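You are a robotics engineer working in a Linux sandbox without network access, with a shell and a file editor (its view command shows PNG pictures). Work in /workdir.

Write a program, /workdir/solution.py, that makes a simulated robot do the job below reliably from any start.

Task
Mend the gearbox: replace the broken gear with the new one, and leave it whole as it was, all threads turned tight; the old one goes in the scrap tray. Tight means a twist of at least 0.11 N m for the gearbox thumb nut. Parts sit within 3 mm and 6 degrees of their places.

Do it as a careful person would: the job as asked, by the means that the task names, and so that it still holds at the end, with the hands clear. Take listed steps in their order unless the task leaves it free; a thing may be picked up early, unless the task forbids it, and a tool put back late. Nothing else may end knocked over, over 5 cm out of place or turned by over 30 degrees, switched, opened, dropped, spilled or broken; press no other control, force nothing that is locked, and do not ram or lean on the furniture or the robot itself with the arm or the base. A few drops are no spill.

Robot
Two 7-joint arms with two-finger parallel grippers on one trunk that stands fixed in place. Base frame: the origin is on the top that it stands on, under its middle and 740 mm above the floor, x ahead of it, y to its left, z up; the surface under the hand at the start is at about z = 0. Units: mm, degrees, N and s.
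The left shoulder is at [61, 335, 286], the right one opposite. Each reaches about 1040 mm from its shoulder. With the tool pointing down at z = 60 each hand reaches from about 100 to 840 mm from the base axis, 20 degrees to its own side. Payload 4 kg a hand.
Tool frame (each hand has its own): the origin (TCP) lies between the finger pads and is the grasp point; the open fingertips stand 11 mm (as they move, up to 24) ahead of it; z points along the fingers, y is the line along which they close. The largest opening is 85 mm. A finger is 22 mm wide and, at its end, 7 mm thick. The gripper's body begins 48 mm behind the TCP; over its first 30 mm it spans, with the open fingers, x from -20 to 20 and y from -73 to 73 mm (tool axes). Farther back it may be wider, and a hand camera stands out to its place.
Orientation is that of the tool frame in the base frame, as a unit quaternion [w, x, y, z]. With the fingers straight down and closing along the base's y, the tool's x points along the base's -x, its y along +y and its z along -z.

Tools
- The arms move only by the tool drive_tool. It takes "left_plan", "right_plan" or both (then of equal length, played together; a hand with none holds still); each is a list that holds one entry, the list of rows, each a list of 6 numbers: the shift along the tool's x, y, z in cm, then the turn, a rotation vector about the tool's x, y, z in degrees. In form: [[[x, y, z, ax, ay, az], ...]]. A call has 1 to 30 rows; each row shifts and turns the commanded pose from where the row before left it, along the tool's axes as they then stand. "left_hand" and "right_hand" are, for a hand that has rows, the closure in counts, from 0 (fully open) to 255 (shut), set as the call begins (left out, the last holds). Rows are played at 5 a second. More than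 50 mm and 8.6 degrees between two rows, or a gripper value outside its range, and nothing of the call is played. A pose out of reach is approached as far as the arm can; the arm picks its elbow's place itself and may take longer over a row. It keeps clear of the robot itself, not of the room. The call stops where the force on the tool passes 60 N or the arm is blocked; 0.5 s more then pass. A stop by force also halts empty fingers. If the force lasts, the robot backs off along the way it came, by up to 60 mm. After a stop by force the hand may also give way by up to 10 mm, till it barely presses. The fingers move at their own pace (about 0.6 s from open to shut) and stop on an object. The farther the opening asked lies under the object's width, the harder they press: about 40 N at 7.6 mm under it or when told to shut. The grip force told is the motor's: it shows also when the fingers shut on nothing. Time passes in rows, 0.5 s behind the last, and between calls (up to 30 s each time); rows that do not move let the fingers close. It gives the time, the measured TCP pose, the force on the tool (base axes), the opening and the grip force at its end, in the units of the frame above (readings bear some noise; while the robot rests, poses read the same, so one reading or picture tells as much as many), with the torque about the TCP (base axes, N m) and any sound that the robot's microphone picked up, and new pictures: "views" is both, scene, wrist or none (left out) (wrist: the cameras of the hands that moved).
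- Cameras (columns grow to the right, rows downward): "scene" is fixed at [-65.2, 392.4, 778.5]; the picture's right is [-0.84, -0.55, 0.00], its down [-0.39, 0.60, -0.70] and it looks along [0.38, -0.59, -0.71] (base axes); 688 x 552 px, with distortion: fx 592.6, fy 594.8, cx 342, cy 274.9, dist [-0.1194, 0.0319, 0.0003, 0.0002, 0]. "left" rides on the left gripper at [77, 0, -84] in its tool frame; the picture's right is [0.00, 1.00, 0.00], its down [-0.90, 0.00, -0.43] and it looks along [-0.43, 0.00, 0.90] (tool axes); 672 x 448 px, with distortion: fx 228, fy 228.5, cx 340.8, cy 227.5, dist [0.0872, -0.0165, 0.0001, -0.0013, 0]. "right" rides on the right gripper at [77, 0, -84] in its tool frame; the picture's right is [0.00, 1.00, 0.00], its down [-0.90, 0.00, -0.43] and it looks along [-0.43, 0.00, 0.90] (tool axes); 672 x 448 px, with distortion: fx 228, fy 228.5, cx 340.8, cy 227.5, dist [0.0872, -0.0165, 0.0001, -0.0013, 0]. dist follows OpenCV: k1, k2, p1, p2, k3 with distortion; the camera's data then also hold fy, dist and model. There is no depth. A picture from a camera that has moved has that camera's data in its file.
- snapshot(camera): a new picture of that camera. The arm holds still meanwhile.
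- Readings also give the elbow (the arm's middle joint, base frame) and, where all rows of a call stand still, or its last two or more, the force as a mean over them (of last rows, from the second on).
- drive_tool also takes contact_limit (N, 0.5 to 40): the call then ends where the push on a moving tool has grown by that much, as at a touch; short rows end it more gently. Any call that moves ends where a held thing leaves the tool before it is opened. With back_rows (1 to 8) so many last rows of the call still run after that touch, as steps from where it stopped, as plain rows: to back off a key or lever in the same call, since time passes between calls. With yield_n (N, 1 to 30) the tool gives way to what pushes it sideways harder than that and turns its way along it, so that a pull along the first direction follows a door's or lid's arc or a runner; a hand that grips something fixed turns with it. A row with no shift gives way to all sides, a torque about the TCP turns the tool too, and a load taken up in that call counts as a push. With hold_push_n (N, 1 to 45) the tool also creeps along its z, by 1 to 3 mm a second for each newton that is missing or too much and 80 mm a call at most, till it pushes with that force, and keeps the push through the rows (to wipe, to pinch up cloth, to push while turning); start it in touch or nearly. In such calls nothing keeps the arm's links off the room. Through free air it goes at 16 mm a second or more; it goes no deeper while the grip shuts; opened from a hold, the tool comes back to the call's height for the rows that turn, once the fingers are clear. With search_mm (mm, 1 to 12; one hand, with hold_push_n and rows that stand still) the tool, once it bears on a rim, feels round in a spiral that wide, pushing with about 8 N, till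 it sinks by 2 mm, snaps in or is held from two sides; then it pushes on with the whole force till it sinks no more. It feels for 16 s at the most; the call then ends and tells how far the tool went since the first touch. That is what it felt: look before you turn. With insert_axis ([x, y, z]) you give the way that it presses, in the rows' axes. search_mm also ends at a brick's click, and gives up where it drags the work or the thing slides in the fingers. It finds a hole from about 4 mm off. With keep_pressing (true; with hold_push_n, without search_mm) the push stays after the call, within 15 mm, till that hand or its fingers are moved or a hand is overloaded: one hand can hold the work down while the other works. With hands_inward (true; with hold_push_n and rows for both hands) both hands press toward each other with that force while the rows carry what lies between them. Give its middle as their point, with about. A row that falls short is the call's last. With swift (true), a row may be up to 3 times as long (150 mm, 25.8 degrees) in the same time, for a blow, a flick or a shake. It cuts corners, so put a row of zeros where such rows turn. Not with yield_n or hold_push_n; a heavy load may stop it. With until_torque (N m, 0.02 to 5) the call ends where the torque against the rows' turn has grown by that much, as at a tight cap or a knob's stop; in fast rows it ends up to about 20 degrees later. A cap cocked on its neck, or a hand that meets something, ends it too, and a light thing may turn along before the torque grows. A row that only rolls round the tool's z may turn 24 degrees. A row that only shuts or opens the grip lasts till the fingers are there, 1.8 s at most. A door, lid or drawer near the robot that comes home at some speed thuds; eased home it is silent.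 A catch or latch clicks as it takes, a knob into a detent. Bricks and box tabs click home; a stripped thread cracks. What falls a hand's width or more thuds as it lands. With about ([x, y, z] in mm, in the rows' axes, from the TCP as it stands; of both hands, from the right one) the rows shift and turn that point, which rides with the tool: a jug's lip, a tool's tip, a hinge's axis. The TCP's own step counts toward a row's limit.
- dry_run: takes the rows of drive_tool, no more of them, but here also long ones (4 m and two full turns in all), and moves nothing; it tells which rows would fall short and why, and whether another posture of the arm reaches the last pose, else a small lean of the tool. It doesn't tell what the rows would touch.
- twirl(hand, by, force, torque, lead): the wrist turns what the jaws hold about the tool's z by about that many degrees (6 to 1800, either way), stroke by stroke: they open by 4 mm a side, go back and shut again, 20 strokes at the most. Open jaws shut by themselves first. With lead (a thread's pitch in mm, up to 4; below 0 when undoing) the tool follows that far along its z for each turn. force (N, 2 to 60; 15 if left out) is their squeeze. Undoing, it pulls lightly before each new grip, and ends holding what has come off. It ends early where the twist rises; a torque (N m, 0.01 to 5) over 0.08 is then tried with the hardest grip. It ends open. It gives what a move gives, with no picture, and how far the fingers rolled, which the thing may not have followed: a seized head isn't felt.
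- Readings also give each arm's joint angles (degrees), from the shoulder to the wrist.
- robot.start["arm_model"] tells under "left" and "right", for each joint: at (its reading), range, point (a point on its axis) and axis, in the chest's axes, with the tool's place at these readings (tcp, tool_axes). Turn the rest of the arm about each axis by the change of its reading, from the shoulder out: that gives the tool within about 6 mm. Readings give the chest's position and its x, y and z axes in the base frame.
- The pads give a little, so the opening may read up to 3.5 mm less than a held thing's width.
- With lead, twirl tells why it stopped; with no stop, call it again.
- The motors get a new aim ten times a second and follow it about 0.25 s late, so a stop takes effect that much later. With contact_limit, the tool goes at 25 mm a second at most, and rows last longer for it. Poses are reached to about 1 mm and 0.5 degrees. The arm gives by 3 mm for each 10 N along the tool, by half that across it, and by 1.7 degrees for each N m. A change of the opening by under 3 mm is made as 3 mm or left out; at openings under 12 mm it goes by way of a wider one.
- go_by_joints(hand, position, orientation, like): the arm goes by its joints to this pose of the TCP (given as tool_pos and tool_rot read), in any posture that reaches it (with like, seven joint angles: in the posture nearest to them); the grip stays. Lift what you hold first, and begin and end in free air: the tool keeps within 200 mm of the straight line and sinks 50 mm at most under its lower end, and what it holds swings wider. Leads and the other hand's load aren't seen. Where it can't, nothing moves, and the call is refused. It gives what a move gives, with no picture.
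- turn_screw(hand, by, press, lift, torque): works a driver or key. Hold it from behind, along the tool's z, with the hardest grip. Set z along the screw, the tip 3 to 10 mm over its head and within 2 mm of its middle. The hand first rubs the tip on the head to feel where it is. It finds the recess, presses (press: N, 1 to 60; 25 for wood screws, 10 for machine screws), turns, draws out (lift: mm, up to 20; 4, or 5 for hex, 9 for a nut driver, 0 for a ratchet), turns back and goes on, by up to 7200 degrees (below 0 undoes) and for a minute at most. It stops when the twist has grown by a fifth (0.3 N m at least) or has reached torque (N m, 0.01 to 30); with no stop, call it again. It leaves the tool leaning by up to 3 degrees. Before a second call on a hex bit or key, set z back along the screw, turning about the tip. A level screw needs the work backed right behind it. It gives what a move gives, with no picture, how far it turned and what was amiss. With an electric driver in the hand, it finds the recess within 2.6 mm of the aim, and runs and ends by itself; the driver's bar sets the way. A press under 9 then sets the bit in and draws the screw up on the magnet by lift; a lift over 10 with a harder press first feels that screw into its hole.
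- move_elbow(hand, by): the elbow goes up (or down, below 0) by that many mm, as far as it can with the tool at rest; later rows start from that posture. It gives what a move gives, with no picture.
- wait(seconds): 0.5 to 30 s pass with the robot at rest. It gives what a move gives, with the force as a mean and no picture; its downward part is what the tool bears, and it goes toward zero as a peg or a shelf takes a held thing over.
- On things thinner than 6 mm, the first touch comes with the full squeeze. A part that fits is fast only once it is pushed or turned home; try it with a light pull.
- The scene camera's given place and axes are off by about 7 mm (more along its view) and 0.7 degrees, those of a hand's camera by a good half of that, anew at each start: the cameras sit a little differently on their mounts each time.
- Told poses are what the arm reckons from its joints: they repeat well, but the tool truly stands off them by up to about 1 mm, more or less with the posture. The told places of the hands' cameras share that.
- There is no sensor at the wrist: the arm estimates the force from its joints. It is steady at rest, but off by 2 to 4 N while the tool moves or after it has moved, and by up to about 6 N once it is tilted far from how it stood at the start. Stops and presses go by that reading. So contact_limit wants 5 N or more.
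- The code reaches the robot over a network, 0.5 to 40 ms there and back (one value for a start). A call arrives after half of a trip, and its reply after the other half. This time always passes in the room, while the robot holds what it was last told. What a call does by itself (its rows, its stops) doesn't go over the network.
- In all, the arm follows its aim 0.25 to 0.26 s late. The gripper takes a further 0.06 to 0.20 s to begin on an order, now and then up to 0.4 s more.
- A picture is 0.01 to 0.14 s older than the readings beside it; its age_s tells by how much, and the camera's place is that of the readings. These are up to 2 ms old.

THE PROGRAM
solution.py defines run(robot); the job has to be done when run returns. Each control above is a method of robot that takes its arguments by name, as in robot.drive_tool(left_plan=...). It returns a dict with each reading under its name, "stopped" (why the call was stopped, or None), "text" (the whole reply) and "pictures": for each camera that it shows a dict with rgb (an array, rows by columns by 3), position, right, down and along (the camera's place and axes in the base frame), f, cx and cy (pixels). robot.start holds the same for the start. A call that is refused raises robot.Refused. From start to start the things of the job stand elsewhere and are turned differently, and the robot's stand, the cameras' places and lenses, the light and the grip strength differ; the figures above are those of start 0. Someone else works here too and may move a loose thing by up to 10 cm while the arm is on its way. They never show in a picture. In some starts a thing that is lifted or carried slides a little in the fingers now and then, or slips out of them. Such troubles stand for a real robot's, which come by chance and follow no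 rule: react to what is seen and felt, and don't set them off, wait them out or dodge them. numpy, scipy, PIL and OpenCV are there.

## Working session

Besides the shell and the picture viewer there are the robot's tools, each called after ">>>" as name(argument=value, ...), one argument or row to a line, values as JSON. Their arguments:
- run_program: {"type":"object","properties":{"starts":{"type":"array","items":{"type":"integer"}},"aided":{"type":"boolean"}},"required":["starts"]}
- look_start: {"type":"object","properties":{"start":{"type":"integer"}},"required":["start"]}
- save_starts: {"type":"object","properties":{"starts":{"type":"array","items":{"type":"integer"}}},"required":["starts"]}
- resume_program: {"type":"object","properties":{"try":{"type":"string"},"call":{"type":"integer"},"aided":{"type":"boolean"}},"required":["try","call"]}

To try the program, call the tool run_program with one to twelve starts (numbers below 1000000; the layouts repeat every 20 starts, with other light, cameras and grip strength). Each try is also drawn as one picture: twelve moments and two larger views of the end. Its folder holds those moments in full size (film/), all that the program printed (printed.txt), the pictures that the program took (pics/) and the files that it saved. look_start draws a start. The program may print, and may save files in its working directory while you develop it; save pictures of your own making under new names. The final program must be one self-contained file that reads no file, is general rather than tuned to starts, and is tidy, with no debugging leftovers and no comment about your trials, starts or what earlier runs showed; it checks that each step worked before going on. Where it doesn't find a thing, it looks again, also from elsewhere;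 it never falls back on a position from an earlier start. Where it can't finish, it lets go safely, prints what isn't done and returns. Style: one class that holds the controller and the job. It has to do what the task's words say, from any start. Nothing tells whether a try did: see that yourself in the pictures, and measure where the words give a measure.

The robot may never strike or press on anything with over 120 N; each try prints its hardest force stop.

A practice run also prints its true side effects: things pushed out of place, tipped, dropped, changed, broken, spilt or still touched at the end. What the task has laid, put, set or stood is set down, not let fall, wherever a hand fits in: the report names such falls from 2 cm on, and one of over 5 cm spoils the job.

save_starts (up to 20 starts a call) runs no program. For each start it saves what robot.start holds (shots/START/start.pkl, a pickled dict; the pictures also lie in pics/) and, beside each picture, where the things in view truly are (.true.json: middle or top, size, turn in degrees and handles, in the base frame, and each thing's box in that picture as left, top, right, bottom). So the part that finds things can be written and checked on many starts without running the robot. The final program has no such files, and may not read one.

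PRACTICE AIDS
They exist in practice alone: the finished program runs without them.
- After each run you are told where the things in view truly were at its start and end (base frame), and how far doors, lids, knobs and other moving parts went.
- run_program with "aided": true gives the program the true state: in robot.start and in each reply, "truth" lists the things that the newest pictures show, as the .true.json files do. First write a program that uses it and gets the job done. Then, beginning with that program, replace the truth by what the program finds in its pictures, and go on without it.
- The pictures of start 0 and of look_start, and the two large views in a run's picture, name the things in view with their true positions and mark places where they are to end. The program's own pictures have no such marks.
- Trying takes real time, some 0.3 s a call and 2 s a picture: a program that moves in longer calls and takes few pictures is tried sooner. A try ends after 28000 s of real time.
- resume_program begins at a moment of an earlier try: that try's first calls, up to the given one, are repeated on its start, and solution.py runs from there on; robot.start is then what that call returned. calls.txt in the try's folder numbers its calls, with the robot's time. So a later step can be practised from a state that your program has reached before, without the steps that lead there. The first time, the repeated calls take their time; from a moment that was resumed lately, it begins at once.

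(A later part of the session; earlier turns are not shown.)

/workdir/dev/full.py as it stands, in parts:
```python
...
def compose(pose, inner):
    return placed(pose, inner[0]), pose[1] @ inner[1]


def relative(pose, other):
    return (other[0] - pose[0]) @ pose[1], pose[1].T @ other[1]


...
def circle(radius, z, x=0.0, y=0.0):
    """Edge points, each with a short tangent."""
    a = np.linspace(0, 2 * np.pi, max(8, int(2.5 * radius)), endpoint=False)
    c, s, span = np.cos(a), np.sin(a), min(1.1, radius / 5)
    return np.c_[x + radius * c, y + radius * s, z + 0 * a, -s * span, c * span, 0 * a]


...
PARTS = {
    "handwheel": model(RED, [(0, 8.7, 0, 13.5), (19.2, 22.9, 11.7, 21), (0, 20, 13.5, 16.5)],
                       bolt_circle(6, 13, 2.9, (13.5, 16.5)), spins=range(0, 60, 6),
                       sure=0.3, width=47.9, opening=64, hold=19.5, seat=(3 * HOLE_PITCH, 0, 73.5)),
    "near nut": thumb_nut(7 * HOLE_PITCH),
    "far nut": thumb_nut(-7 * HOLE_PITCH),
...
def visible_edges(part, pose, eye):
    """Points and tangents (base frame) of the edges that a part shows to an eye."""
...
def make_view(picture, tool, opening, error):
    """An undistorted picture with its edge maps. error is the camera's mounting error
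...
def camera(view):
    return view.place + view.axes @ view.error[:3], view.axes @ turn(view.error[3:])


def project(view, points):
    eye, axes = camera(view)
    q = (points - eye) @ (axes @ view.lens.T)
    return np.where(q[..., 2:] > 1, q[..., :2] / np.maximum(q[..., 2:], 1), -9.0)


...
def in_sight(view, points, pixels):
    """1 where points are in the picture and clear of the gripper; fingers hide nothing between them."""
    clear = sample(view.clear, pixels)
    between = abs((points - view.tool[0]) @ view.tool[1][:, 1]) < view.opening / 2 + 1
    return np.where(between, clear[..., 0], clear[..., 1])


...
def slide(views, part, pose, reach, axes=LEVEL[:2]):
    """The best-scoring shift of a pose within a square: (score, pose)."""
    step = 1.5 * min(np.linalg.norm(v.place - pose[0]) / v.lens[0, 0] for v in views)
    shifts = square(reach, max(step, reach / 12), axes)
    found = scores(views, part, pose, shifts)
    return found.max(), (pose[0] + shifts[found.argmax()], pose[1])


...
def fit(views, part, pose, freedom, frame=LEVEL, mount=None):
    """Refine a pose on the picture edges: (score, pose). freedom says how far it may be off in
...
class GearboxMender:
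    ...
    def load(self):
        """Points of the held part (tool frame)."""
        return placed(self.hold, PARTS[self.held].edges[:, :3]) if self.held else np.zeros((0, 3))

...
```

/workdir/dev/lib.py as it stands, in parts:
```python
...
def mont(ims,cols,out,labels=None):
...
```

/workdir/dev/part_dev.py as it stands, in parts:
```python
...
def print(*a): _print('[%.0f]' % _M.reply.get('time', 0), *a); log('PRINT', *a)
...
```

```bash
cd /workdir/runs/; awk '/===== mount new gear/,/===== mount yellow/' 027_start35/log.txt | cut -c1-260 | head -50; echo; grep -B8 -A3 "PRINT broken" 027_start31/log.txt | cut -c1-260
```

```text
===== mount new gear call 244
#245 432.9 move l 6 [ 272.8 -312.4  265.6] y90.0 t0 F [1.2 0.4 0.5] w 85.2   left hand out of reach, approached as far as the arm can: row 5 (row 5: joint 4 at its end (1 is at the shoulder); short by 30.0 mm and 0.0 degrees)
#246 433.6 move l 2 [ 273.  -311.8  270.7] y90.0 t1 F [-0.3  1.8 -0.4] w 85.2   left hand out of reach, approached as far as the arm can: row 1 (row 1: joint 4 at its end (1 is at the shoulder); short by 27.0 mm and 0.0 degrees)
#247 434.4 move l 2 [ 272.9 -310.3  273.7] y90.0 t1 F [ 1.3  0.1 -0.7] w 85.2   left hand out of reach, approached as far as the arm can: row 1 (row 1: joint 4 at its end (1 is at the shoulder); short by 26.0 mm and 0.0 degrees)
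PRINT new gear: the hand did not get where it should
#248 435.1 move l 2 [ 272.8 -310.   277.8] y90.0 t1 F [ 0.5  0.5 -0.3] w 85.2   left hand out of reach, approached as far as the arm can: row 1 (row 1: joint 4 at its end (1 is at the shoulder); short by 24.0 mm and 0.0 degrees)
#249 435.9 move l 2 [ 272.3 -309.2  281.9] y90.0 t1 F [ 0.4  0.3 -0.8] w 85.2   left hand out of reach, approached as far as the arm can: row 1 (row 1: joint 4 at its end (1 is at the shoulder); short by 22.0 mm and 0.0 degrees)
#250 436.6 move l 2 [ 271.5 -308.3  285.9] y90.0 t1 F [-0.3  0.5 -0.1] w 85.2   left hand out of reach, approached as far as the arm can: row 1 (row 1: joint 4 at its end (1 is at the shoulder); short by 20.0 mm and 0.0 degrees)
PRINT new gear: the hand did not get where it should
#251 437.3 move l 2 [ 272.1 -307.4  289.6] y90.0 t1 F [-0.8  0.5  0.5] w 85.2   left hand out of reach, approached as far as the arm can: row 1 (row 1: joint 4 at its end (1 is at the shoulder); short by 18.0 mm and 0.0 degrees)
#252 438.1 move l 2 [ 271.4 -306.5  293.1] y90.0 t1 F [-0.2  1.  -0.3] w 85.2   left hand out of reach, approached as far as the arm can: row 1 (row 1: joint 4 at its end (1 is at the shoulder); short by 17.0 mm and 0.0 degrees)
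#253 438.8 move l 1 [ 271.1 -306.2  296.3] y90.0 t2 F [-0.1  0.8 -1.8] w 85.2   left hand out of reach, approached as far as the arm can: row 1 (row 1: joint 4 at its end (1 is at the shoulder); short by 34.0 mm and 0.0 degrees)
PRINT new gear: the hand did not get where it should
#254 439.5 move l 1 [ 270.7 -305.6  298.6] y90.0 t2 F [-0.5  0.4 -0.3] w 85.2   left hand out of reach, approached as far as the arm can: row 1 (row 1: joint 4 at its end (1 is at the shoulder); short by 31.0 mm and 0.0 degrees)
#255 440.2 move l 1 [ 270.8 -304.8  301.7] y90.0 t2 F [-0.3  0.  -0.9] w 85.2   left hand out of reach, approached as far as the arm can: row 1 (row 1: joint 4 at its end (1 is at the shoulder); short by 28.0 mm and 0.0 degrees)
#256 440.9 move l 1 [ 270.5 -304.2  303.6] y90.0 t2 F [-0.4  0.7 -0.9] w 85.2   left hand out of reach, approached as far as the arm can: row 1 (row 1: joint 4 at its end (1 is at the shoulder); short by 26.0 mm and 0.0 degrees)
PRINT new gear: the hand did not get where it should
#257 441.7 move l 1 [ 270.4 -303.9  306.8] y90.0 t2 F [ 0.2  0.8 -1.5] w 85.2   left hand out of reach, approached as far as the arm can: row 1 (row 1: joint 4 at its end (1 is at the shoulder); short by 23.0 mm and 0.0 degrees)
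#258 442.4 move l 1 [ 269.5 -303.   309.4] y90.0 t2 F [-0.6  0.5  0. ] w 85.2   left hand out of reach, approached as far as the arm can: row 1 (row 1: joint 4 at its end (1 is at the shoulder); short by 21.0 mm and 0.0 degrees)
#259 443.1 move l 1 [ 270.6 -301.9  311.7] y90.0 t2 F [-0.2  0.  -0.7] w 85.2   left hand out of reach, approached as far as the arm can: row 1 (row 1: joint 4 at its end (1 is at the shoulder); short by 18.0 mm and 0.0 degrees)
PRINT new gear: the hand did not get where it should
#260 443.8 move l 1 [ 270.4 -302.1  315. ] y90.0 t3 F [ 0.  -0.6 -1. ] w 85.2   left hand out of reach, approached as far as the arm can: row 1 (row 1: joint 4 at its end (1 is at the shoulder); short by 15.0 mm and 0.0 degrees)
#261 444.6 move l 1 [ 269.5 -301.3  316.8] y90.0 t3 F [ 0.6 -0.7  0.2] w 85.2   left hand out of reach, approached as far as the arm can: row 1 (row 1: joint 4 at its end (1 is at the shoulder); short by 13.0 mm and 0.0 degrees)
#262 445.3 move l 1 [ 270.3 -300.7  318.8] y90.0 t3 F [-0.1  0.   0.4] w 85.2   left hand out of reach, approached as far as the arm can: row 1 (row 1: joint 4 at its end (1 is at the shoulder); short by 12.0 mm and 1.0 degrees)
PRINT new gear: the hand did not get where it should
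#263 446.0 move l 1 [ 269.5 -300.   320.8] y90.0 t3 F [ 0.1  0.3 -0.3] w 85.2   left hand out of reach, approached as far as the arm can: row 1 (row 1: joint 4 at its end (1 is at the shoulder); short by 9.0 mm and 0.0 degrees)
#264 448.8 move l 1 [ 270.  -298.9  328.8] y89.9 t3 F [0.5 1.1 0.6] w 85.2  
#266 455.4 move l 30 [410.  269.  365.4] y89.7 t1 F [ 0.   0.6 -0.7] w 85.2 {'left_hand': 0} 
#267 457.8 move l 9 [451.7 440.4 376.3] y89.7 t1 F [1.3 0.5 0.3] w 85.2 {'left_hand': 0} 
#268 458.5 move l 1 [449.9 439.5 379.6] y90.2 t0 F [ 0.5  0.7 -0.2] w 85.2 {'left_hand': 0} 
#270 462.1 move r 15 [ 328.1 -170.1  329.8] y-89.8 t0 F [ 0.5  0.  -0.5] w 85.2  
#273 465.1 move r 11 [ 279.2 -177.3  142.8] y-89.7 t0 F [-1.1 -0.5 -0.5] w 85.2 {'right_hand': 0} 
#274 465.8 move r 1 [ 282.8 -176.5  142.9] y-89.8 t0 F [-1.6  1.4 -0.8] w 85.2 {'right_hand': 0} 
#275 snap 27
   > spot new gear 0.52 [ 279.8 -174.    17.9] h19.1 t0 cpu 0.1
   > inspect new gear [ 279.8 -174.    17.9] h19.1 t0 TRUE [280.0, -174.0, 18.0] y67.0 t0 cpu 0.3
#278 467.6 move r 4 [ 280.  -173.2   81.1] y-89.8 t0 F [-0.8 -1.5 -0.3] w 34.4 {'right_hand': 153} 
#279 468.3 touch r 1 [ 280.2 -173.4   81.3] y-89.8 t0 F [-0.8 -1.6 -0.4] w 34.4 {'contact_limit': 10} 
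#280 snap 28
     fit pick_up 0.42 [ 279.9 -174.    17.9] h20.0 t0
#281 470.6 touch r 8 [ 280.7 -173.8   50.8] y-89.8 t0 F [-1.4 -1.6  0. ] w 34.4 {'contact_limit': 10} 
#282 472.3 settle r 6 [ 280.5 -174.1   50.9] y-90.0 t0 F [-0.2 -0.7  0. ] w 34.4  
#283 473.4 close_ r 1 [ 280.5 -174.1   50.9] y-90.0 t0 F [-0.5 -0.5 -0.1] w 13.9 {'right_hand': 255} 
#285 475.4 move r 7 [ 280.4 -173.7   99.1] y-90.0 t0 F [-0.1 -0.6 -3.4] w 13.9  
#286 477.3 move r 7 [388.8 -99.5 134.7] y-89.8 t0 F [-0.6 -0.4 -2.8] w 13.9  
#287 snap 29
     fit check_hold 0.34 [ 389.3 -100.1  101.6] h23.1 t2
   > check_hold new gear True [ 0. -0. 33.] lean 0.2 at [388.8 -99.4 101.7] TRUE [389.0, -99.0, 102.0] y67.0 t2 cpu 0.1
#288 478.2 move r 1 [388.7 -99.9 134.9] y-90.0 t0 F [ 0.  -0.5 -2.5] w 13.9  
#289 479.9 settle r 6 [389.4 -99.6 135.1] y-90.2 t0 F [-1.1  1.3 -2. ] w 13.9  

#208 370.6 move r 4 [447.7 195.5 126. ] y-90.2 t0 F [ 0.9  2.1 -1.6] w 85.3 {'right_hand': 0} 
#209 snap 22
   > spot yellow gear 0.56 [447.7 195.7  17.9] h0.6 t0 cpu 0.1
   > inspect yellow gear [447.7 195.7  17.9] h0.6 t0 TRUE [447.0, 196.0, 18.0] y-90.0 t0 cpu 0.3
===== scrap broken gear call 209
#210 372.8 move r 6 [447.6 195.1 314.9] y-90.2 t0 F [1.4 1.8 0. ] w 85.3   right hand out of reach, approached as far as the arm can: row 6 (row 6: joint 4, 6 at its end (1 is at the shoulder); short by 16.0 mm and 0.0 degrees)
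#211 373.5 move r 1 [447.3 195.3 315.2] y-90.2 t0 F [ 2.   1.5 -1. ] w 85.3   right hand out of reach, approached as far as the arm can: row 1 (row 1: joint 4, 6 at its end (1 is at the shoulder); short by 14.0 mm and 0.0 degrees)
#212 374.2 move r 1 [447.1 195.2 315.9] y-90.2 t0 F [ 1.3  2.3 -0.7] w 85.3   right hand out of reach, approached as far as the arm can: row 1 (row 1: joint 4, 6 at its end (1 is at the shoulder); short by 14.0 mm and 0.0 degrees)
PRINT broken gear: the hand did not get where it should
#213 377.2 move r 1 [446.8 194.8 328.1] y-89.8 t1 F [ 0.9  0.6 -2.3] w 85.3  
#215 383.9 move r 30 [ 452.  -400.6  376. ] y-89.8 t0 F [1.2 0.2 0.8] w 85.3 {'right_hand': 0} 
#216 384.8 move r 2 [ 451.6 -440.5  379.4] y-89.8 t0 F [0.9 2.8 0.5] w 85.3 {'right_hand': 0} 
```

```bash
cd /workdir/runs/; awk '/===== mount far nut/,/===== mount near nut/' 027_start24/log.txt | cut -c1-215 | grep -v "move  \|free_spot\|snap" | head -75
```

```text
===== mount far nut call 313
#316 486.4 move r 10 [ 329.5 -222.6  124.7] y-90.0 t0 F [-0.6  0.3  0. ] w 85.0 {'right_hand': 0} 
   > spot far nut 0.68 [ 329.9 -221.7    6. ] h-0.0 t0 cpu 0.1
   > inspect far nut [ 329.9 -221.7    6. ] h-0.0 t0 TRUE [329.0, -221.0, 6.0] y-134.0 t0 cpu 0.3
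#320 488.0 move r 4 [ 329.6 -221.9   72.5] y-90.0 t0 F [-0.7 -0.6 -0.7] w 41.0 {'right_hand': 135} 
#321 489.3 touch r 4 [ 330.1 -222.4   56.2] y-90.0 t0 F [0.  0.7 0.2] w 40.6 {'contact_limit': 10} 
     fit pick_up 0.68 [ 330.3 -221.4    6. ] h-0.0 t0
#323 491.5 touch r 8 [ 329.6 -222.    26.5] y-89.8 t0 F [-1.  -0.9  0. ] w 40.6 {'contact_limit': 10} 
#324 493.3 settle r 6 [ 330.4 -222.2   26.4] y-90.1 t0 F [-0.3 -0.1 -1.4] w 41.0  
#325 494.4 close_ r 1 [ 330.4 -222.1   26.3] y-90.1 t0 F [-0.4 -0.2 -1.4] w 22.2 {'right_hand': 255} 
#327 496.3 move r 7 [ 330.4 -221.4   74.8] y-90.2 t0 F [-0.9 -0.7 -2.5] w 22.2  
#328 499.4 move r 13 [ 390.3 -139.4  107. ] y6.1 t0 F [-1.3 -0.5 -1.1] w 22.2  
     fit check_hold 0.60 [ 392.2 -140.2   82.3] h96.3 t1
   > check_hold far nut True [-1.8  0.  24.7] lean 0.0 at [ 392.  -139.2   82.3] TRUE [388.0, -140.0, 87.0] y-37.0 t0 cpu 0.1
#330 500.3 move r 1 [ 388.2 -140.7  107.1] y5.8 t0 F [ 0.1 -0.1 -0.2] w 22.2  
#331 502.0 settle r 6 [ 388.  -140.3  107.3] y6.0 t0 F [-0.4  0.7 -2.1] w 22.2  
#332 503.6 touch r 7 [ 387.7 -139.9   97.2] y6.0 t0 F [-1.2 -0.6  1.2] w 22.2 {'contact_limit': 7} row 5 (right hand): CONTACT; the 
#333 508.4 screw_ r 16 [ 389.4 -141.    95.8] y90.0 t0 F [-2.2 -0.2  1.5] w 22.2 {'right_hand': 204} 
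#334 509.3 held_b r 2 [ 389.6 -141.8   99.2] y90.3 t0 F [-1.1 -0.6 -2.5] w 22.2  
#335 510.5 screw_ r 1 [ 389.6 -141.8   99. ] y89.8 t0 F [-1.2 -0.3 -2.2] w 22.2 {'right_hand': 255} 
PRINT far nut: the thread did not take
#338 511.6 move r 2 [ 389.9 -142.   111.6] y89.8 t0 F [ 0.1 -0.4 -1.7] w 22.2  
#339 517.1 move r 25 [ 329.6 -218.2   78.8] y-90.2 t0 F [ 0.2  0.2 -0.7] w 22.2  
#340 521.7 touch r 21 [ 329.8 -218.6   26.5] y-89.8 t0 F [-0.6  1.  -0.3] w 22.2 {'contact_limit': 7} row 20 (right hand): CONTACT; the
#341 522.8 releas r 1 [ 329.7 -218.6   26.5] y-89.8 t0 F [-0.3  1.2 -0.8] w 40.6 {'right_hand': 134} 
#344 524.0 move r 3 [ 329.4 -218.7   73.4] y-89.8 t0 F [-1.1 -0.5 -3.1] w 40.6  
#345 527.1 move r 13 [ 330.5 -221.    80.1] y0.0 t0 F [-1.4 -0.3 -1.9] w 85.0 {'right_hand': 0} 
#349 533.3 move r 27 [ 329.9 -220.4   80.8] y164.9 t0 F [ 0.4  0.3 -1.1] w 85.0 {'right_hand': 0} 
#353 537.0 move r 15 [ 330.1 -220.5   79.8] y-90.0 t0 F [-1.9 -0.2 -0.9] w 85.0 {'right_hand': 0} 
   > spot far nut 0.65 [ 330.3 -219.5    6. ] h-0.0 t0 cpu 1.4
   > inspect far nut [ 330.3 -219.5    6. ] h-0.0 t0 TRUE [329.0, -219.0, 6.0] y-129.0 t0 cpu 2.0
#357 539.6 move r 2 [ 330.1 -220.4   73.1] y-90.2 t0 F [-0.6 -1.   0.3] w 41.0 {'right_hand': 135} 
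#358 540.9 touch r 4 [ 330.8 -219.8   56.6] y-90.2 t0 F [-0.3  0.6  0.2] w 41.0 {'contact_limit': 10} 
     fit pick_up 0.68 [ 330.6 -220.     6. ] h-0.0 t0
#360 543.2 touch r 8 [ 330.4 -220.1   25.8] y-90.2 t0 F [-0.6 -1.3  0.1] w 41.0 {'contact_limit': 10} 
#361 544.9 settle r 6 [ 330.9 -219.7   26.4] y-90.2 t0 F [-1.4 -0.1 -0.3] w 41.0  
#362 546.0 close_ r 1 [ 330.8 -219.8   26.2] y-90.0 t0 F [-1.5 -0.4 -0.5] w 22.2 {'right_hand': 255} 
#364 548.0 move r 7 [ 330.8 -220.    74.9] y-90.2 t0 F [-0.5 -0.6 -1.9] w 12.1  
#365 548.3 move r 13 [ 330.6 -220.    74.6] y-89.7 t0 F [-0.6 -0.7 -1.9] w 0.0  row 1 (right hand): the held thing left the tool; the commanded pose is now the
PRINT far nut: it slipped out of the fingers
#368 549.3 move r 2 [ 330.7 -219.7   97.3] y-89.5 t0 F [ 0.3  0.2 -1.5] w 0.0  
#369 552.2 move r 12 [ 330.7 -219.9  104.3] y0.1 t0 F [-1.   0.1 -1.4] w 85.0 {'right_hand': 0} 
#373 558.3 move r 27 [ 330.2 -219.8  104.2] y165.1 t0 F [-0.7  1.2 -1.3] w 85.0 {'right_hand': 0} 
#377 561.9 move r 14 [ 331.1 -219.5  103.7] y-89.7 t0 F [ 0.2 -0.6 -1.5] w 85.0 {'right_hand': 0} 
   > spot far nut 0.64 [ 331.  -219.5    6. ] h0.7 t0 cpu 1.3
   > inspect far nut [ 331.  -219.5    6. ] h0.7 t0 TRUE [330.0, -219.0, 6.0] y-124.0 t0 cpu 1.8
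#381 564.5 move r 3 [ 330.9 -219.1   72.3] y-90.0 t0 F [-1.8 -1.6 -1.1] w 39.8 {'right_hand': 135} 
#382 565.9 touch r 4 [ 330.7 -219.4   56.4] y-90.0 t0 F [-1.5  0.1  0.8] w 39.8 {'contact_limit': 10} 
     fit pick_up 0.70 [ 330.7 -219.7    6. ] h0.7 t0
#384 568.1 touch r 8 [ 330.4 -219.8   25.9] y-90.0 t0 F [0.2 0.7 0.8] w 39.8 {'contact_limit': 10} 
#385 569.8 settle r 6 [ 330.8 -219.5   25.9] y-90.1 t0 F [-1.   0.8 -0.6] w 39.8  
#386 570.9 close_ r 1 [ 330.8 -219.5   25.9] y-90.1 t0 F [-1.   0.8 -0.4] w 21.8 {'right_hand': 255} 
#388 572.7 move r 6 [ 331.  -219.3   74.5] y-90.1 t0 F [-0.3 -0.7 -2.1] w 21.8  
#389 575.8 move r 13 [ 390.  -139.4  106.9] y6.1 t0 F [-1.5 -0.4 -1.6] w 21.8  
     fit check_hold 0.58 [ 392.6 -140.    82.3] h97.1 t1
   > check_hold far nut True [-2.6  0.  24.6] lean -0.2 at [ 392.5 -139.2   82.3] TRUE [388.0, -140.0, 87.0] y-28.0 t0 cpu 0.1
#391 576.6 move r 1 [ 386.7 -139.9  106.5] y6.0 t0 F [ 0.8 -0.1 -0.5] w 21.8  
#392 578.4 settle r 6 [ 387.2 -139.9  106.9] y6.1 t0 F [ 0.  -0.8 -1. ] w 21.8  
#393 580.0 touch r 7 [ 386.6 -140.    96.5] y6.1 t0 F [-0.5  0.3  0.5] w 21.8 {'contact_limit': 7} row 6 (right hand): CONTACT; the 
#394 585.2 screw_ r 16 [ 389.1 -141.4   96.7] y89.8 t0 F [-2.3  0.2  3.9] w 21.8 {'right_hand': 204} 
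#395 586.1 held_b r 2 [ 389.4 -142.6  100.4] y90.2 t0 F [-2.1  0.6 -2.8] w 21.8  
#396 587.4 screw_ r 1 [ 389.3 -142.7  100.3] y90.2 t0 F [-2.2  0.5 -2.8] w 21.8 {'right_hand': 255} 
PRINT far nut: the thread did not take
#399 588.4 move r 2 [ 389.4 -142.3  112.6] y90.2 t0 F [-0.3 -0.2 -3. ] w 21.8  
#400 594.0 move r 25 [ 330.  -217.1   79. ] y-89.8 t0 F [ 0.1  0.1 -0.2] w 21.8  
#401 598.6 touch r 21 [ 329.9 -217.5   25.8] y-90.0 t0 F [-0.4  0.   0.5] w 21.8 {'contact_limit': 7} row 21 (right hand): CONTACT; the
#402 599.7 releas r 1 [ 329.9 -217.5   25.7] y-90.0 t0 F [-0.1  0.  -0.2] w 40.2 {'right_hand': 136} 
#405 600.9 move r 3 [ 329.6 -217.6   72.6] y-90.0 t0 F [-1.4  0.9 -0.8] w 40.2  
#406 604.0 move r 13 [ 330.6 -220.8   80.2] y-0.1 t0 F [-0.6 -0.5 -1.8] w 85.0 {'right_hand': 0} 
#410 610.1 move r 27 [ 329.9 -220.3   79.8] y164.7 t0 F [-0.4 -0.9 -2. ] w 85.0 {'right_hand': 0} 
#414 613.9 move r 15 [ 329.5 -220.4   79.5] y-89.8 t0 F [-1.7  0.5 -1.6] w 85.0 {'right_hand': 0} 
   > spot far nut 0.64 [ 330.2 -217.7    6.1] h0.1 t0 cpu 1.2
   > inspect far nut [ 330.2 -217.7    6.1] h0.1 t0 TRUE [330.0, -217.0, 6.0] y-123.0 t0 cpu 1.7
#418 616.2 move r 2 [ 330.1 -218.1   72.4] y-90.0 t0 F [-0.7  0.7 -0.2] w 40.2 {'right_hand': 135} 
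#419 617.5 touch r 4 [ 330.2 -218.2   56.1] y-90.0 t0 F [-0.1 -1.4  0.6] w 40.2 {'contact_limit': 10} 
```

```bash
cd /workdir/runs/; awk '/===== mount near nut/,/===== mount handw/' 027_start35/log.txt | cut -c1-215 | grep -v "snap\|screw_" | head -120
```

```text
===== mount near nut call 451
#454 744.8 move r 14 [192.2  -9.6 124.4] y-89.7 t0 F [-0.6 -0.4 -0.3] w 85.2 {'right_hand': 0} 
   > spot near nut 0.65 [192.6  -9.4   6. ] h-0.0 t0 cpu 0.1
   > inspect near nut [192.6  -9.4   6. ] h-0.0 t0 TRUE [192.0, -10.0, 6.0] y-149.0 t0 cpu 0.2
#458 746.4 move r 4 [192.1  -9.2  72.7] y-89.9 t0 F [ 0.  -0.2  0.2] w 40.0 {'right_hand': 135} 
#459 747.8 touch r 4 [192.5  -8.8  55.8] y-89.9 t0 F [-1.7  0.4 -1.1] w 40.0 {'contact_limit': 10} 
     fit pick_up 0.72 [193.   -9.8   6. ] h-0.0 t0
#461 750.0 touch r 8 [192.3  -9.5  25.5] y-89.9 t0 F [-0.5  1.3  0.5] w 40.0 {'contact_limit': 10} 
#462 751.7 settle r 6 [192.8  -9.7  25.9] y-90.1 t0 F [-0.5 -0.5 -1.6] w 40.0  
#463 752.7 close_ r 1 [192.9  -9.9  26.1] y-90.1 t0 F [-0.3 -0.4 -1.4] w 22.3 {'right_hand': 255} 
#465 754.4 move r 6 [192.8  -9.   74.2] y-90.2 t0 F [-0.3 -1.1 -0.9] w 0.0  row 6 (right hand): the held thing left the tool; the commanded pose is now the
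PRINT near nut: it slipped out of the fingers
#468 755.4 move r 2 [192.9  -9.5  97.1] y-90.2 t0 F [-1.4  0.3 -2.1] w 0.0  
#469 759.3 move r 17 [192.9  -8.8 103.7] y29.9 t0 F [-2.3  0.  -2. ] w 84.8 {'right_hand': 0} 
#473 766.1 move r 30 [193.4  -8.8 104.1] y172.3 t0 F [-1.4  0.4  0.8] w 84.8 {'right_hand': 0} 
#474 766.9 move r 1 [192.5  -9.2 104.8] y165.1 t0 F [-1.4  0.1 -0.7] w 84.8 {'right_hand': 0} 
#478 770.7 move r 15 [192.7  -9.  104.6] y-89.9 t0 F [-0.5 -1.  -1. ] w 84.8 {'right_hand': 0} 
   > spot near nut 0.53 [163.4  -6.7   3.2] h179.3 t179 cpu 1.1
   > inspect near nut [163.4  -6.7   3.2] h179.3 t179  cpu 1.6
#482 773.5 move r 5 [163.5  -6.9  96.9] y-59.7 t0 F [ 0.  -0.6 -0.3] w 84.8 {'right_hand': 0} 
#486 778.0 move r 19 [163.5  -6.9  96.8] y165.1 t0 F [-1.3  0.8 -2.7] w 84.8 {'right_hand': 0} 
#490 781.7 move r 15 [163.1  -6.6  97.4] y-89.8 t0 F [-0.6  0.1 -0.6] w 84.8 {'right_hand': 0} 
   > spot near nut 0.56 [163.2  -6.5   3.3] h179.6 t178 cpu 1.2
   > inspect near nut [163.2  -6.5   3.3] h179.6 t178  cpu 1.6
#492 dry right hand would fall short: row 10, 11, 12 (row 10: joint 4 at its end (1 is at the shoulder); short by 1.0 mm and 6.0 degrees; no clear posture reaches the last pose from here; it does with the tool
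#493 dry right hand would fall short: row 10, 11 (row 10: joint 4 at its end (1 is at the shoulder); short by 1.0 mm and 6.0 degrees; no clear posture reaches the last pose from here; it does with the tool tur
#496 788.8 move r 25 [175.5 -27.   75.4] y120.0 t33 F [ 0.9  1.4 -0.5] w 40.4 {'right_hand': 135} 
#497 790.3 touch r 5 [174.7 -27.6  50.8] y120.2 t33 F [ 0.3  0.8 -1.5] w 40.4 {'contact_limit': 10} 
     fit pick_up 0.50 [161.1  -3.5   3.3] h179.6 t178
#499 792.6 touch r 8 [165.4 -10.6  25.4] y120.2 t33 F [-0.1  0.1 -0.7] w 40.4 {'contact_limit': 10} 
#500 794.3 settle r 6 [165.8 -11.6  25.6] y120.0 t33 F [ 0.7 -0.3 -2.6] w 40.4  
#501 795.4 close_ r 1 [165.8 -11.7  26.2] y120.1 t33 F [ 0.  -0.1 -0.7] w 22.3 {'right_hand': 255} 
PRINT near nut: it has to be set down and taken anew
   > free_spot top plate [272.5 -90.    0. ] cpu 0.0
   > free_spot near nut [292.5  75.    0. ] cpu 0.0
#502 dry right hand would fall short: row 10, 11, 12 (row 10: joint 4 at its end (1 is at the shoulder); short by 13.0 mm and 15.0 degrees; no clear posture reaches the last pose from here; it does with the to
#503 dry right hand would fall short: row 10, 11 (row 10: joint 4 at its end (1 is at the shoulder); short by 10.0 mm and 11.0 degrees; no clear posture reaches the last pose from here; it does with the tool t
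#506 797.6 move r 7 [165.4 -11.1  77.5] y120.1 t33 F [-0.4  0.  -2.5] w 22.3  
#507 804.0 move r 25 [271.9  64.2  70.9] y-150.3 t60 F [ 0.  -0.5 -3.6] w 22.3  
#508 808.5 touch r 21 [272.2  63.3  21.8] y-149.9 t60 F [ 1.8  1.3 -3.2] w 22.3 {'contact_limit': 7} row 20 (right hand): CONTACT; the
#509 809.4 releas r 1 [272.2  63.3  21.7] y-149.9 t60 F [ 2.3  2.  -3.2] w 40.8 {'right_hand': 134} 
#510 dry right hand would fall short: row 2, 3, 4, 5, 6 (row 2: joint 4, 6 at its end (1 is at the shoulder); short by 2.0 mm and 7.0 degrees; another posture of the arm reaches the last pose)
#511 dry right hand would fall short: row 2, 3, 4, 5, 6, 7 (row 2: joint 4, 6 at its end (1 is at the shoulder); short by 2.0 mm and 7.0 degrees; another posture of the arm reaches the last pose)
#512 dry right hand would fall short: row 2, 3, 4, 5 (row 2: joint 4, 6 at its end (1 is at the shoulder); short by 2.0 mm and 6.0 degrees; another posture of the arm reaches the last pose)
#513 dry right hand would fall short: row 2, 3, 4, 5 (row 2: joint 4, 6 at its end (1 is at the shoulder); short by 1.0 mm and 6.0 degrees; another posture of the arm reaches the last pose)
#514 dry right hand would fall short: row 2, 3, 4 (row 2: joint 4, 6 at its end (1 is at the shoulder); short by 1.0 mm and 5.0 degrees; another posture of the arm reaches the last pose)
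PRINT near nut: this hand cannot get at it
#515 811.9 move r 8 [272.   62.9 331.2] y-149.9 t60 F [ 3.   0.4 -3.6] w 40.8  
#517 817.9 move r 27 [ 449.7 -440.6  379. ] y-90.2 t0 F [-2.   2.1 -0.5] w 85.2 {'right_hand': 0} 
#519 821.5 move l 15 [330.2 168.9 328.1] y90.2 t1 F [ 1.   1.6 -0.8] w 85.2  
#522 825.1 move l 15 [292.5  75.1  77.6] y-164.8 t1 F [ 0.2  0.  -0.2] w 85.2 {'left_hand': 0} 
#526 831.6 move l 29 [292.7  75.1  78.1] y-15.1 t1 F [ 0.8  0.7 -1.2] w 85.2 {'left_hand': 0} 
#530 835.4 move l 15 [292.6  75.3  78.3] y90.2 t0 F [ 0.5  0.9 -0.8] w 85.2 {'left_hand': 0} 
   > spot near nut 0.35 [286.7  80.9  11.6] h-145.5 t90 cpu 4.2
   > inspect near nut [286.7  80.9  11.6] h-145.5 t90 TRUE [287.0, 80.0, 11.0] y120.0 t90 cpu 4.7
#534 844.5 move l 21 [309.2  94.3  73.3] y-149.9 t33 F [ 1.3  0.  -1.2] w 40.4 {'left_hand': 135} 
#535 846.1 touch l 5 [309.   93.9  52. ] y-150.1 t33 F [ 0.6  1.4 -1.4] w 40.4 {'contact_limit': 10} 
     fit pick_up 0.53 [287.   80.5  11.6] h-145.3 t90
#537 848.3 touch l 8 [294.2  85.6  26.8] y-150.1 t33 F [ 1.   0.6 -1.7] w 40.4 {'contact_limit': 10} 
#538 850.1 settle l 6 [294.1  86.   26.9] y-150.3 t33 F [ 0.   0.3 -1.5] w 40.4  
#539 850.8 move l 1 [294.   84.5  28.8] y-150.3 t33 F [ 1.6  1.1 -1.2] w 40.4  
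#540 851.9 close_ l 1 [294.   84.5  28.8] y-150.3 t33 F [ 1.6  1.3 -1. ] w 22.3 {'left_hand': 255} 
PRINT near nut: it has to be set down and taken anew
   > free_spot top plate [272.5 -90.    0. ] cpu 0.0
   > free_spot near nut [292.5  75.    0. ] cpu 0.0
#541 dry left hand would fall short: row 7, 8, 9, 10, 11 (row 7: joint 4 at its end (1 is at the shoulder); short by 1.0 mm and 11.0 degrees; no clear posture reaches the last pose from here; it does with the 
#542 dry left hand would fall short: row 7, 8, 9, 10, 11 (row 7: joint 4 at its end (1 is at the shoulder); short by 2.0 mm and 16.0 degrees; no clear posture reaches the last pose from here; it does with the 
#543 dry left hand would fall short: row 6, 7, 8, 9, 10 (row 6: joint 4 at its end (1 is at the shoulder); short by 1.0 mm and 4.0 degrees; no clear posture reaches the last pose from here; it does with the to
#546 853.9 move l 6 [294.6  85.1  76.8] y-150.3 t33 F [ 0.6  0.4 -3. ] w 22.3  
#547 860.4 move l 30 [305.1  83.1  74.3] y64.3 t40 F [-0.5  0.6 -1.6] w 22.3  
#548 862.4 move l 7 [310.1  85.1  72.2] y30.2 t57 F [-0.3  1.  -2.2] w 22.3  
#549 863.1 move l 1 [307.3  83.5  70.8] y30.3 t57 F [ 0.2  0.6 -2. ] w 22.3  
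#550 864.7 touch l 21 [315.2  88.3  63.5] y30.8 t56 F [ 0.1  2.  -2. ] w 22.3 {'contact_limit': 7} row 6 (left hand): the arm was blocked (upper arm on something outside); the co
     fit check_hold 0.63 [301.   80.6  53.2] h-149.9 t1
   > check_hold near nut True [ 0.6  0.  19.1] lean 57.5 at [301.3  80.   53.2] TRUE [300.0, 80.0, 54.0] y-32.0 t2 cpu 0.1
PRINT near nut: it did not touch down where it should
   > free_spot top plate [272.5 -90.    0. ] cpu 0.0
   > free_spot near nut [192.5 -10.    0. ] cpu 0.0
#552 dry left hand would fall short: row 8, 9, 10 (row 8: joint 4 at its end (1 is at the shoulder); short by 3.0 mm and 1.0 degrees; no clear posture reaches the last pose from here; it does with the tool tur
#553 dry left hand would fall short: row 9 (row 9: joint 4 at its end (1 is at the shoulder); short by 8.0 mm and 2.0 degrees; another posture of the arm reaches the last pose)
#554 dry left hand would fall short: row 5, 6, 7, 8 (row 5: joint 4 at its end (1 is at the shoulder); short by 14.0 mm and 7.0 degrees; no clear posture reaches the last pose from here; it does with the tool 
#557 866.4 move l 4 [311.6  86.8  85.8] y30.6 t56 F [ 0.9  0.6 -3. ] w 22.3  
#558 867.1 move l 1 [315.2  87.9  88.2] y30.5 t56 F [-0.6  0.6 -2.4] w 22.3  
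#559 869.5 move l 8 [200.7   3.7  71.3] y59.6 t58 F [-0.4  0.8 -1.8] w 22.3  
#560 874.0 touch l 21 [200.9   2.9  22.7] y60.1 t58 F [-1.3  0.2 -1.3] w 22.3 {'contact_limit': 7} row 20 (left hand): CONTACT; the 
#561 874.9 releas l 1 [201.    3.7  22.5] y60.1 t58 F [-0.6  0.2 -1.6] w 40.8 {'left_hand': 134} 
#562 dry left hand would fall short: row 2, 3, 4, 5, 6, 7, 8, 9, 10, 11 (row 2: joint 4 at its end (1 is at the shoulder); short by 0.0 mm and 4.0 degrees; another posture of the arm reaches the last pose)
#563 dry left hand would fall short: row 2, 3, 4, 5, 6, 7, 8, 9, 10, 11, 12 (row 2: joint 4 at its end (1 is at the shoulder); short by 0.0 mm and 4.0 degrees; another posture of the arm reaches the last pose)
#564 dry left hand would fall short: row 2, 3, 4, 5, 6, 7, 8, 9, 10 (row 2: joint 4 at its end (1 is at the shoulder); short by 0.0 mm and 3.0 degrees; another posture of the arm reaches the last pose)
#565 dry left hand would fall short: row 2, 3, 4, 5, 6, 7, 8, 9, 10, 11, 12 (row 2: joint 4 at its end (1 is at the shoulder); short by 0.0 mm and 4.0 degrees; another posture of the arm reaches the last pose)
#566 dry left hand would fall short: row 3, 4, 5, 6, 7, 8, 9, 10, 11, 12, 13 (row 3: joint 4 at its end (1 is at the shoulder); short by 1.0 mm and 8.0 degrees; another posture of the arm reaches the last pose
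PRINT near nut: this hand cannot get at it
#567 877.4 move l 8 [200.6   4.3 330. ] y60.1 t58 F [-0.3  0.9 -2. ] w 40.8  
#569 883.1 move l 26 [450.7 440.5 379.2] y89.8 t0 F [-0.2  0.  -0.1] w 85.2 {'left_hand': 0} 
#571 886.9 move r 15 [ 331.  -170.   328.7] y-90.3 t0 F [ 0.  -0.5 -0.2] w 85.2  
#574 890.9 move r 17 [195.1 -10.3  78.9] y29.8 t0 F [ 0.9 -1.5  0.4] w 85.2 {'right_hand': 0} 
#575 891.6 move r 1 [192.7 -11.5  79.8] y29.7 t0 F [ 1.8 -0.8 -1.4] w 85.2 {'right_hand': 0} 
#579 898.3 move r 30 [192.9 -11.7  80.1] y171.9 t0 F [-0.7  0.2 -1.6] w 85.2 {'right_hand': 0} 
#580 899.0 move r 1 [193.  -11.3  80.1] y164.6 t0 F [-0.4  0.  -0.3] w 85.2 {'right_hand': 0} 
#584 902.8 move r 15 [193.  -11.7  80. ] y-89.9 t0 F [ 0.   0.5 -2. ] w 85.2 {'right_hand': 0} 
   > spot near nut 0.68 [192.2 -12.    5.9] h-1.4 t0 cpu 2.6
   > inspect near nut [192.2 -12.    5.9] h-1.4 t0 TRUE [192.0, -12.0, 6.0] y1.0 t0 cpu 3.0
#588 907.0 move r 2 [192.1 -11.9  73. ] y-90.2 t1 F [ 0.9 -1.2 -0.3] w 40.4 {'right_hand': 135} 
#589 908.3 touch r 4 [191.9 -12.4  56.2] y-90.2 t0 F [-0.2 -2.   0.3] w 40.4 {'contact_limit': 10} 
     fit pick_up 0.71 [192.1 -11.8   5.9] h-1.4 t0
#591 910.6 touch r 8 [191.7 -12.4  26.3] y-90.2 t1 F [-0.3  1.1 -0.4] w 40.4 {'contact_limit': 10} 
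#592 912.3 settle r 6 [192.1 -12.1  26.7] y-90.2 t0 F [-1.2  0.9 -1.4] w 40.4  
#593 913.4 close_ r 1 [192.1 -12.1  26.7] y-90.2 t0 F [-1.1  1.  -1.2] w 22.3 {'right_hand': 255} 
#595 915.4 move r 7 [192.2 -11.8  75.6] y-90.2 t0 F [-0.5  0.3 -2.8] w 22.3  
#596 918.9 move r 15 [388.9 -11.  108.4] y20.0 t0 F [-2.7  0.6  0.9] w 22.3  
     fit check_hold 0.59 [390.3  -9.9  87.1] h108.5 t1
   > check_hold near nut True [-1.8  0.  21.3] lean 0.3 at [390.4 -10.3  87.1] TRUE [389.0, -10.0, 88.0] y111.0 t1 cpu 0.1
#598 919.8 move r 1 [387.  -12.2 108.1] y19.9 t0 F [-0.9  0.  -1.4] w 22.3  
#599 921.5 settle r 6 [386.9 -11.9 108. ] y20.3 t1 F [-1.1  0.8 -1.4] w 22.3  
#600 923.8 touch r 9 [387.5 -11.8  91.4] y20.3 t1 F [ 0.4 -0.4 -0.1] w 22.3 {'contact_limit': 7} row 9 (right hand): CONTACT; the 
#602 929.6 held_b r 2 [388.1 -12.2  90.1] y104.3 t0 F [-2.1  1.9 -9. ] w 22.3  
#603 930.3 held_b r 1 [388.1 -12.2  90.1] y104.3 t0 F [-4.3  0.9 -2.2] w 22.3  
#605 936.5 move r 1 [388.4 -11.4  89.4] y20.3 t0 F [-1.1 -0.3  0.4] w 31.6  
#606 938.2 settle r 6 [388.8 -11.5  90.1] y20.2 t0 F [-0.5  0.3 -0.7] w 31.6  
   > twist 0.236 cpu 0.0
```

```bash
cd /workdir; cat dev/lib.py | head -60; grep -n "snap\|check_hold" runs/027_start24/log.txt | grep -B2 "check_hold far" | head -12
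```

```text
import pickle,cv2,glob,numpy as np,os,re
np.set_printoptions(precision=2,suppress=True,linewidth=200)
RUNS=sorted(glob.glob('/workdir/runs/014_*')+glob.glob('/workdir/runs/015_*'),key=lambda s:int(s.split('start')[-1]))
def load(f):
    d=pickle.load(open(f,'rb'))
    if d['pic']['rgb'].ndim<3: d['pic']['rgb']=cv2.imdecode(d['pic']['rgb'],1)
    d['file']=f
    return d
def files(run,pat): return sorted(glob.glob(f'{run}/v_*_{pat}.pkl'))
def mont(ims,cols,out,labels=None):
    h=max(i.shape[0] for i in ims); w=max(i.shape[1] for i in ims); L=[]
    for k,i in enumerate(ims):
        if i.ndim==2: i=np.dstack([i]*3)
        i=np.ascontiguousarray(np.pad(np.clip(i,0,255).astype(np.uint8),((0,h-i.shape[0]),(0,w-i.shape[1]),(0,0))))
        if labels: cv2.putText(i,str(labels[k]),(3,13),0,.45,(0,255,255),1)
        L.append(i)
    while len(L)%cols: L.append(L[0]*0)
    cv2.imwrite(out,np.vstack([np.hstack(L[i:i+cols]) for i in range(0,len(L),cols)])[:,:,::-1])
329:#329 snap 41
330:     fit check_hold 0.60 [ 392.2 -140.2   82.3] h96.3 t1
331:   > check_hold far nut True [-1.8  0.  24.7] lean 0.0 at [ 392.  -139.2   82.3] TRUE [388.0, -140.0, 87.0] y-37.0 t0 cpu 0.1
--
382:#390 snap 50
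383:     fit check_hold 0.58 [ 392.6 -140.    82.3] h97.1 t1
384:   > check_hold far nut True [-2.6  0.  24.6] lean -0.2 at [ 392.5 -139.2   82.3] TRUE [388.0, -140.0, 87.0] y-28.0 t0 cpu 0.1
--
416:#427 snap 55
417:     fit check_hold 0.57 [ 391.4 -140.8   83.8] h96.3 t1
418:   > check_hold far nut True [ 0.5  0.  20.5] lean -0.2 at [ 389.8 -140.1   86.8] TRUE [388.0, -140.0, 87.0] y-27.0 t0 cpu 0.1
```

```bash
cd /workdir/dev; cat > tw.py <<'EOF'
from lib import *
import full
from full import *
def V(f):
    d = load(f); v = make_view(d['pic'], d['pose'], d['w'], d['err'].copy())
    if d['white'] is not None: v.chroma -= d['white']
    v.rgb = d['pic']['rgb']; v.d = d
    lens = v.lens; u, w = cv2.initUndistortRectifyMap(lens, np.array(d['pic']['dist']), None, lens, v.rgb.shape[1::-1], cv2.CV_32FC1)
    v.rgb = cv2.remap(v.rgb, u, w, cv2.INTER_CUBIC)
    return v
def crop(v, part, poses, r=45, k=6, cols=((255,0,0),(0,255,255),(0,0,255))):
    c = project(v, poses[0][0]).round().astype(int)
    im = np.pad(v.rgb, ((r, r), (r, r), (0, 0)))[c[1]:c[1] + 2 * r, c[0]:c[0] + 2 * r]
    im = cv2.resize(im, None, fx=k, fy=k, interpolation=cv2.INTER_CUBIC)
    if part:
      for pose, col in zip(poses, cols):
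        pts = visible_edges(part, pose, camera(v)[0])[0]; px = project(v, pts); ok = in_sight(v, pts, px)
        for p, o in zip((px - c + r + .5) * k, ok):
            if o > .5: cv2.circle(im, tuple(p.astype(int)), 2, col, -1)
    return im
EOF
cat > t21.py <<'EOF'
from tw import *
ims=[]
for f in ['027_start24/v_041','027_start24/v_050','027_start24/v_055']:
    v=V('/workdir/runs/%s.pkl'%f); d=v.d; part=PARTS[d['held']]
    p0=compose(v.tool,d['hold'])
    g=slide([v],part,p0,8,v.tool[1].T[[0,2]]); s=fit([v],part,g[1],[3,1,3,1,3,3],v.tool[1]); s0=fit([v],part,p0,[1,1,1,1,1,3],v.tool[1])
    print(d['hold'][0],g[0],relative(v.tool,g[1])[0],s[0],relative(v.tool,s[1])[0],s0[0],relative(v.tool,s0[1])[0])
    ims+=[crop(v,None,[p0],35),crop(v,part,[p0,s[1]],35)]
mont(ims,2,'a.png')
EOF
python3 t21.py
```

```text
[ 0.56 -0.   20.28] 0.42217136597090754 [-4.53  0.   28.77] 0.5989856254589159 [-1.76 -1.07 24.74] 0.5488506991451527 [ 1.4  -1.32 20.75]
[-0.03  0.   19.93] 0.4267820249843128 [-5.12  0.   28.42] 0.5815782975415008 [-2.57 -0.83 24.62] 0.5742387464391578 [ 0.87 -1.22 20.27]
[ 0.48  0.   20.53] 0.4551518914581454 [-3.77 -0.   27.33] 0.5748552256353741 [-1.04 -0.89 23.54] 0.5388343932979476 [ 1.16 -1.06 20.76]
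```

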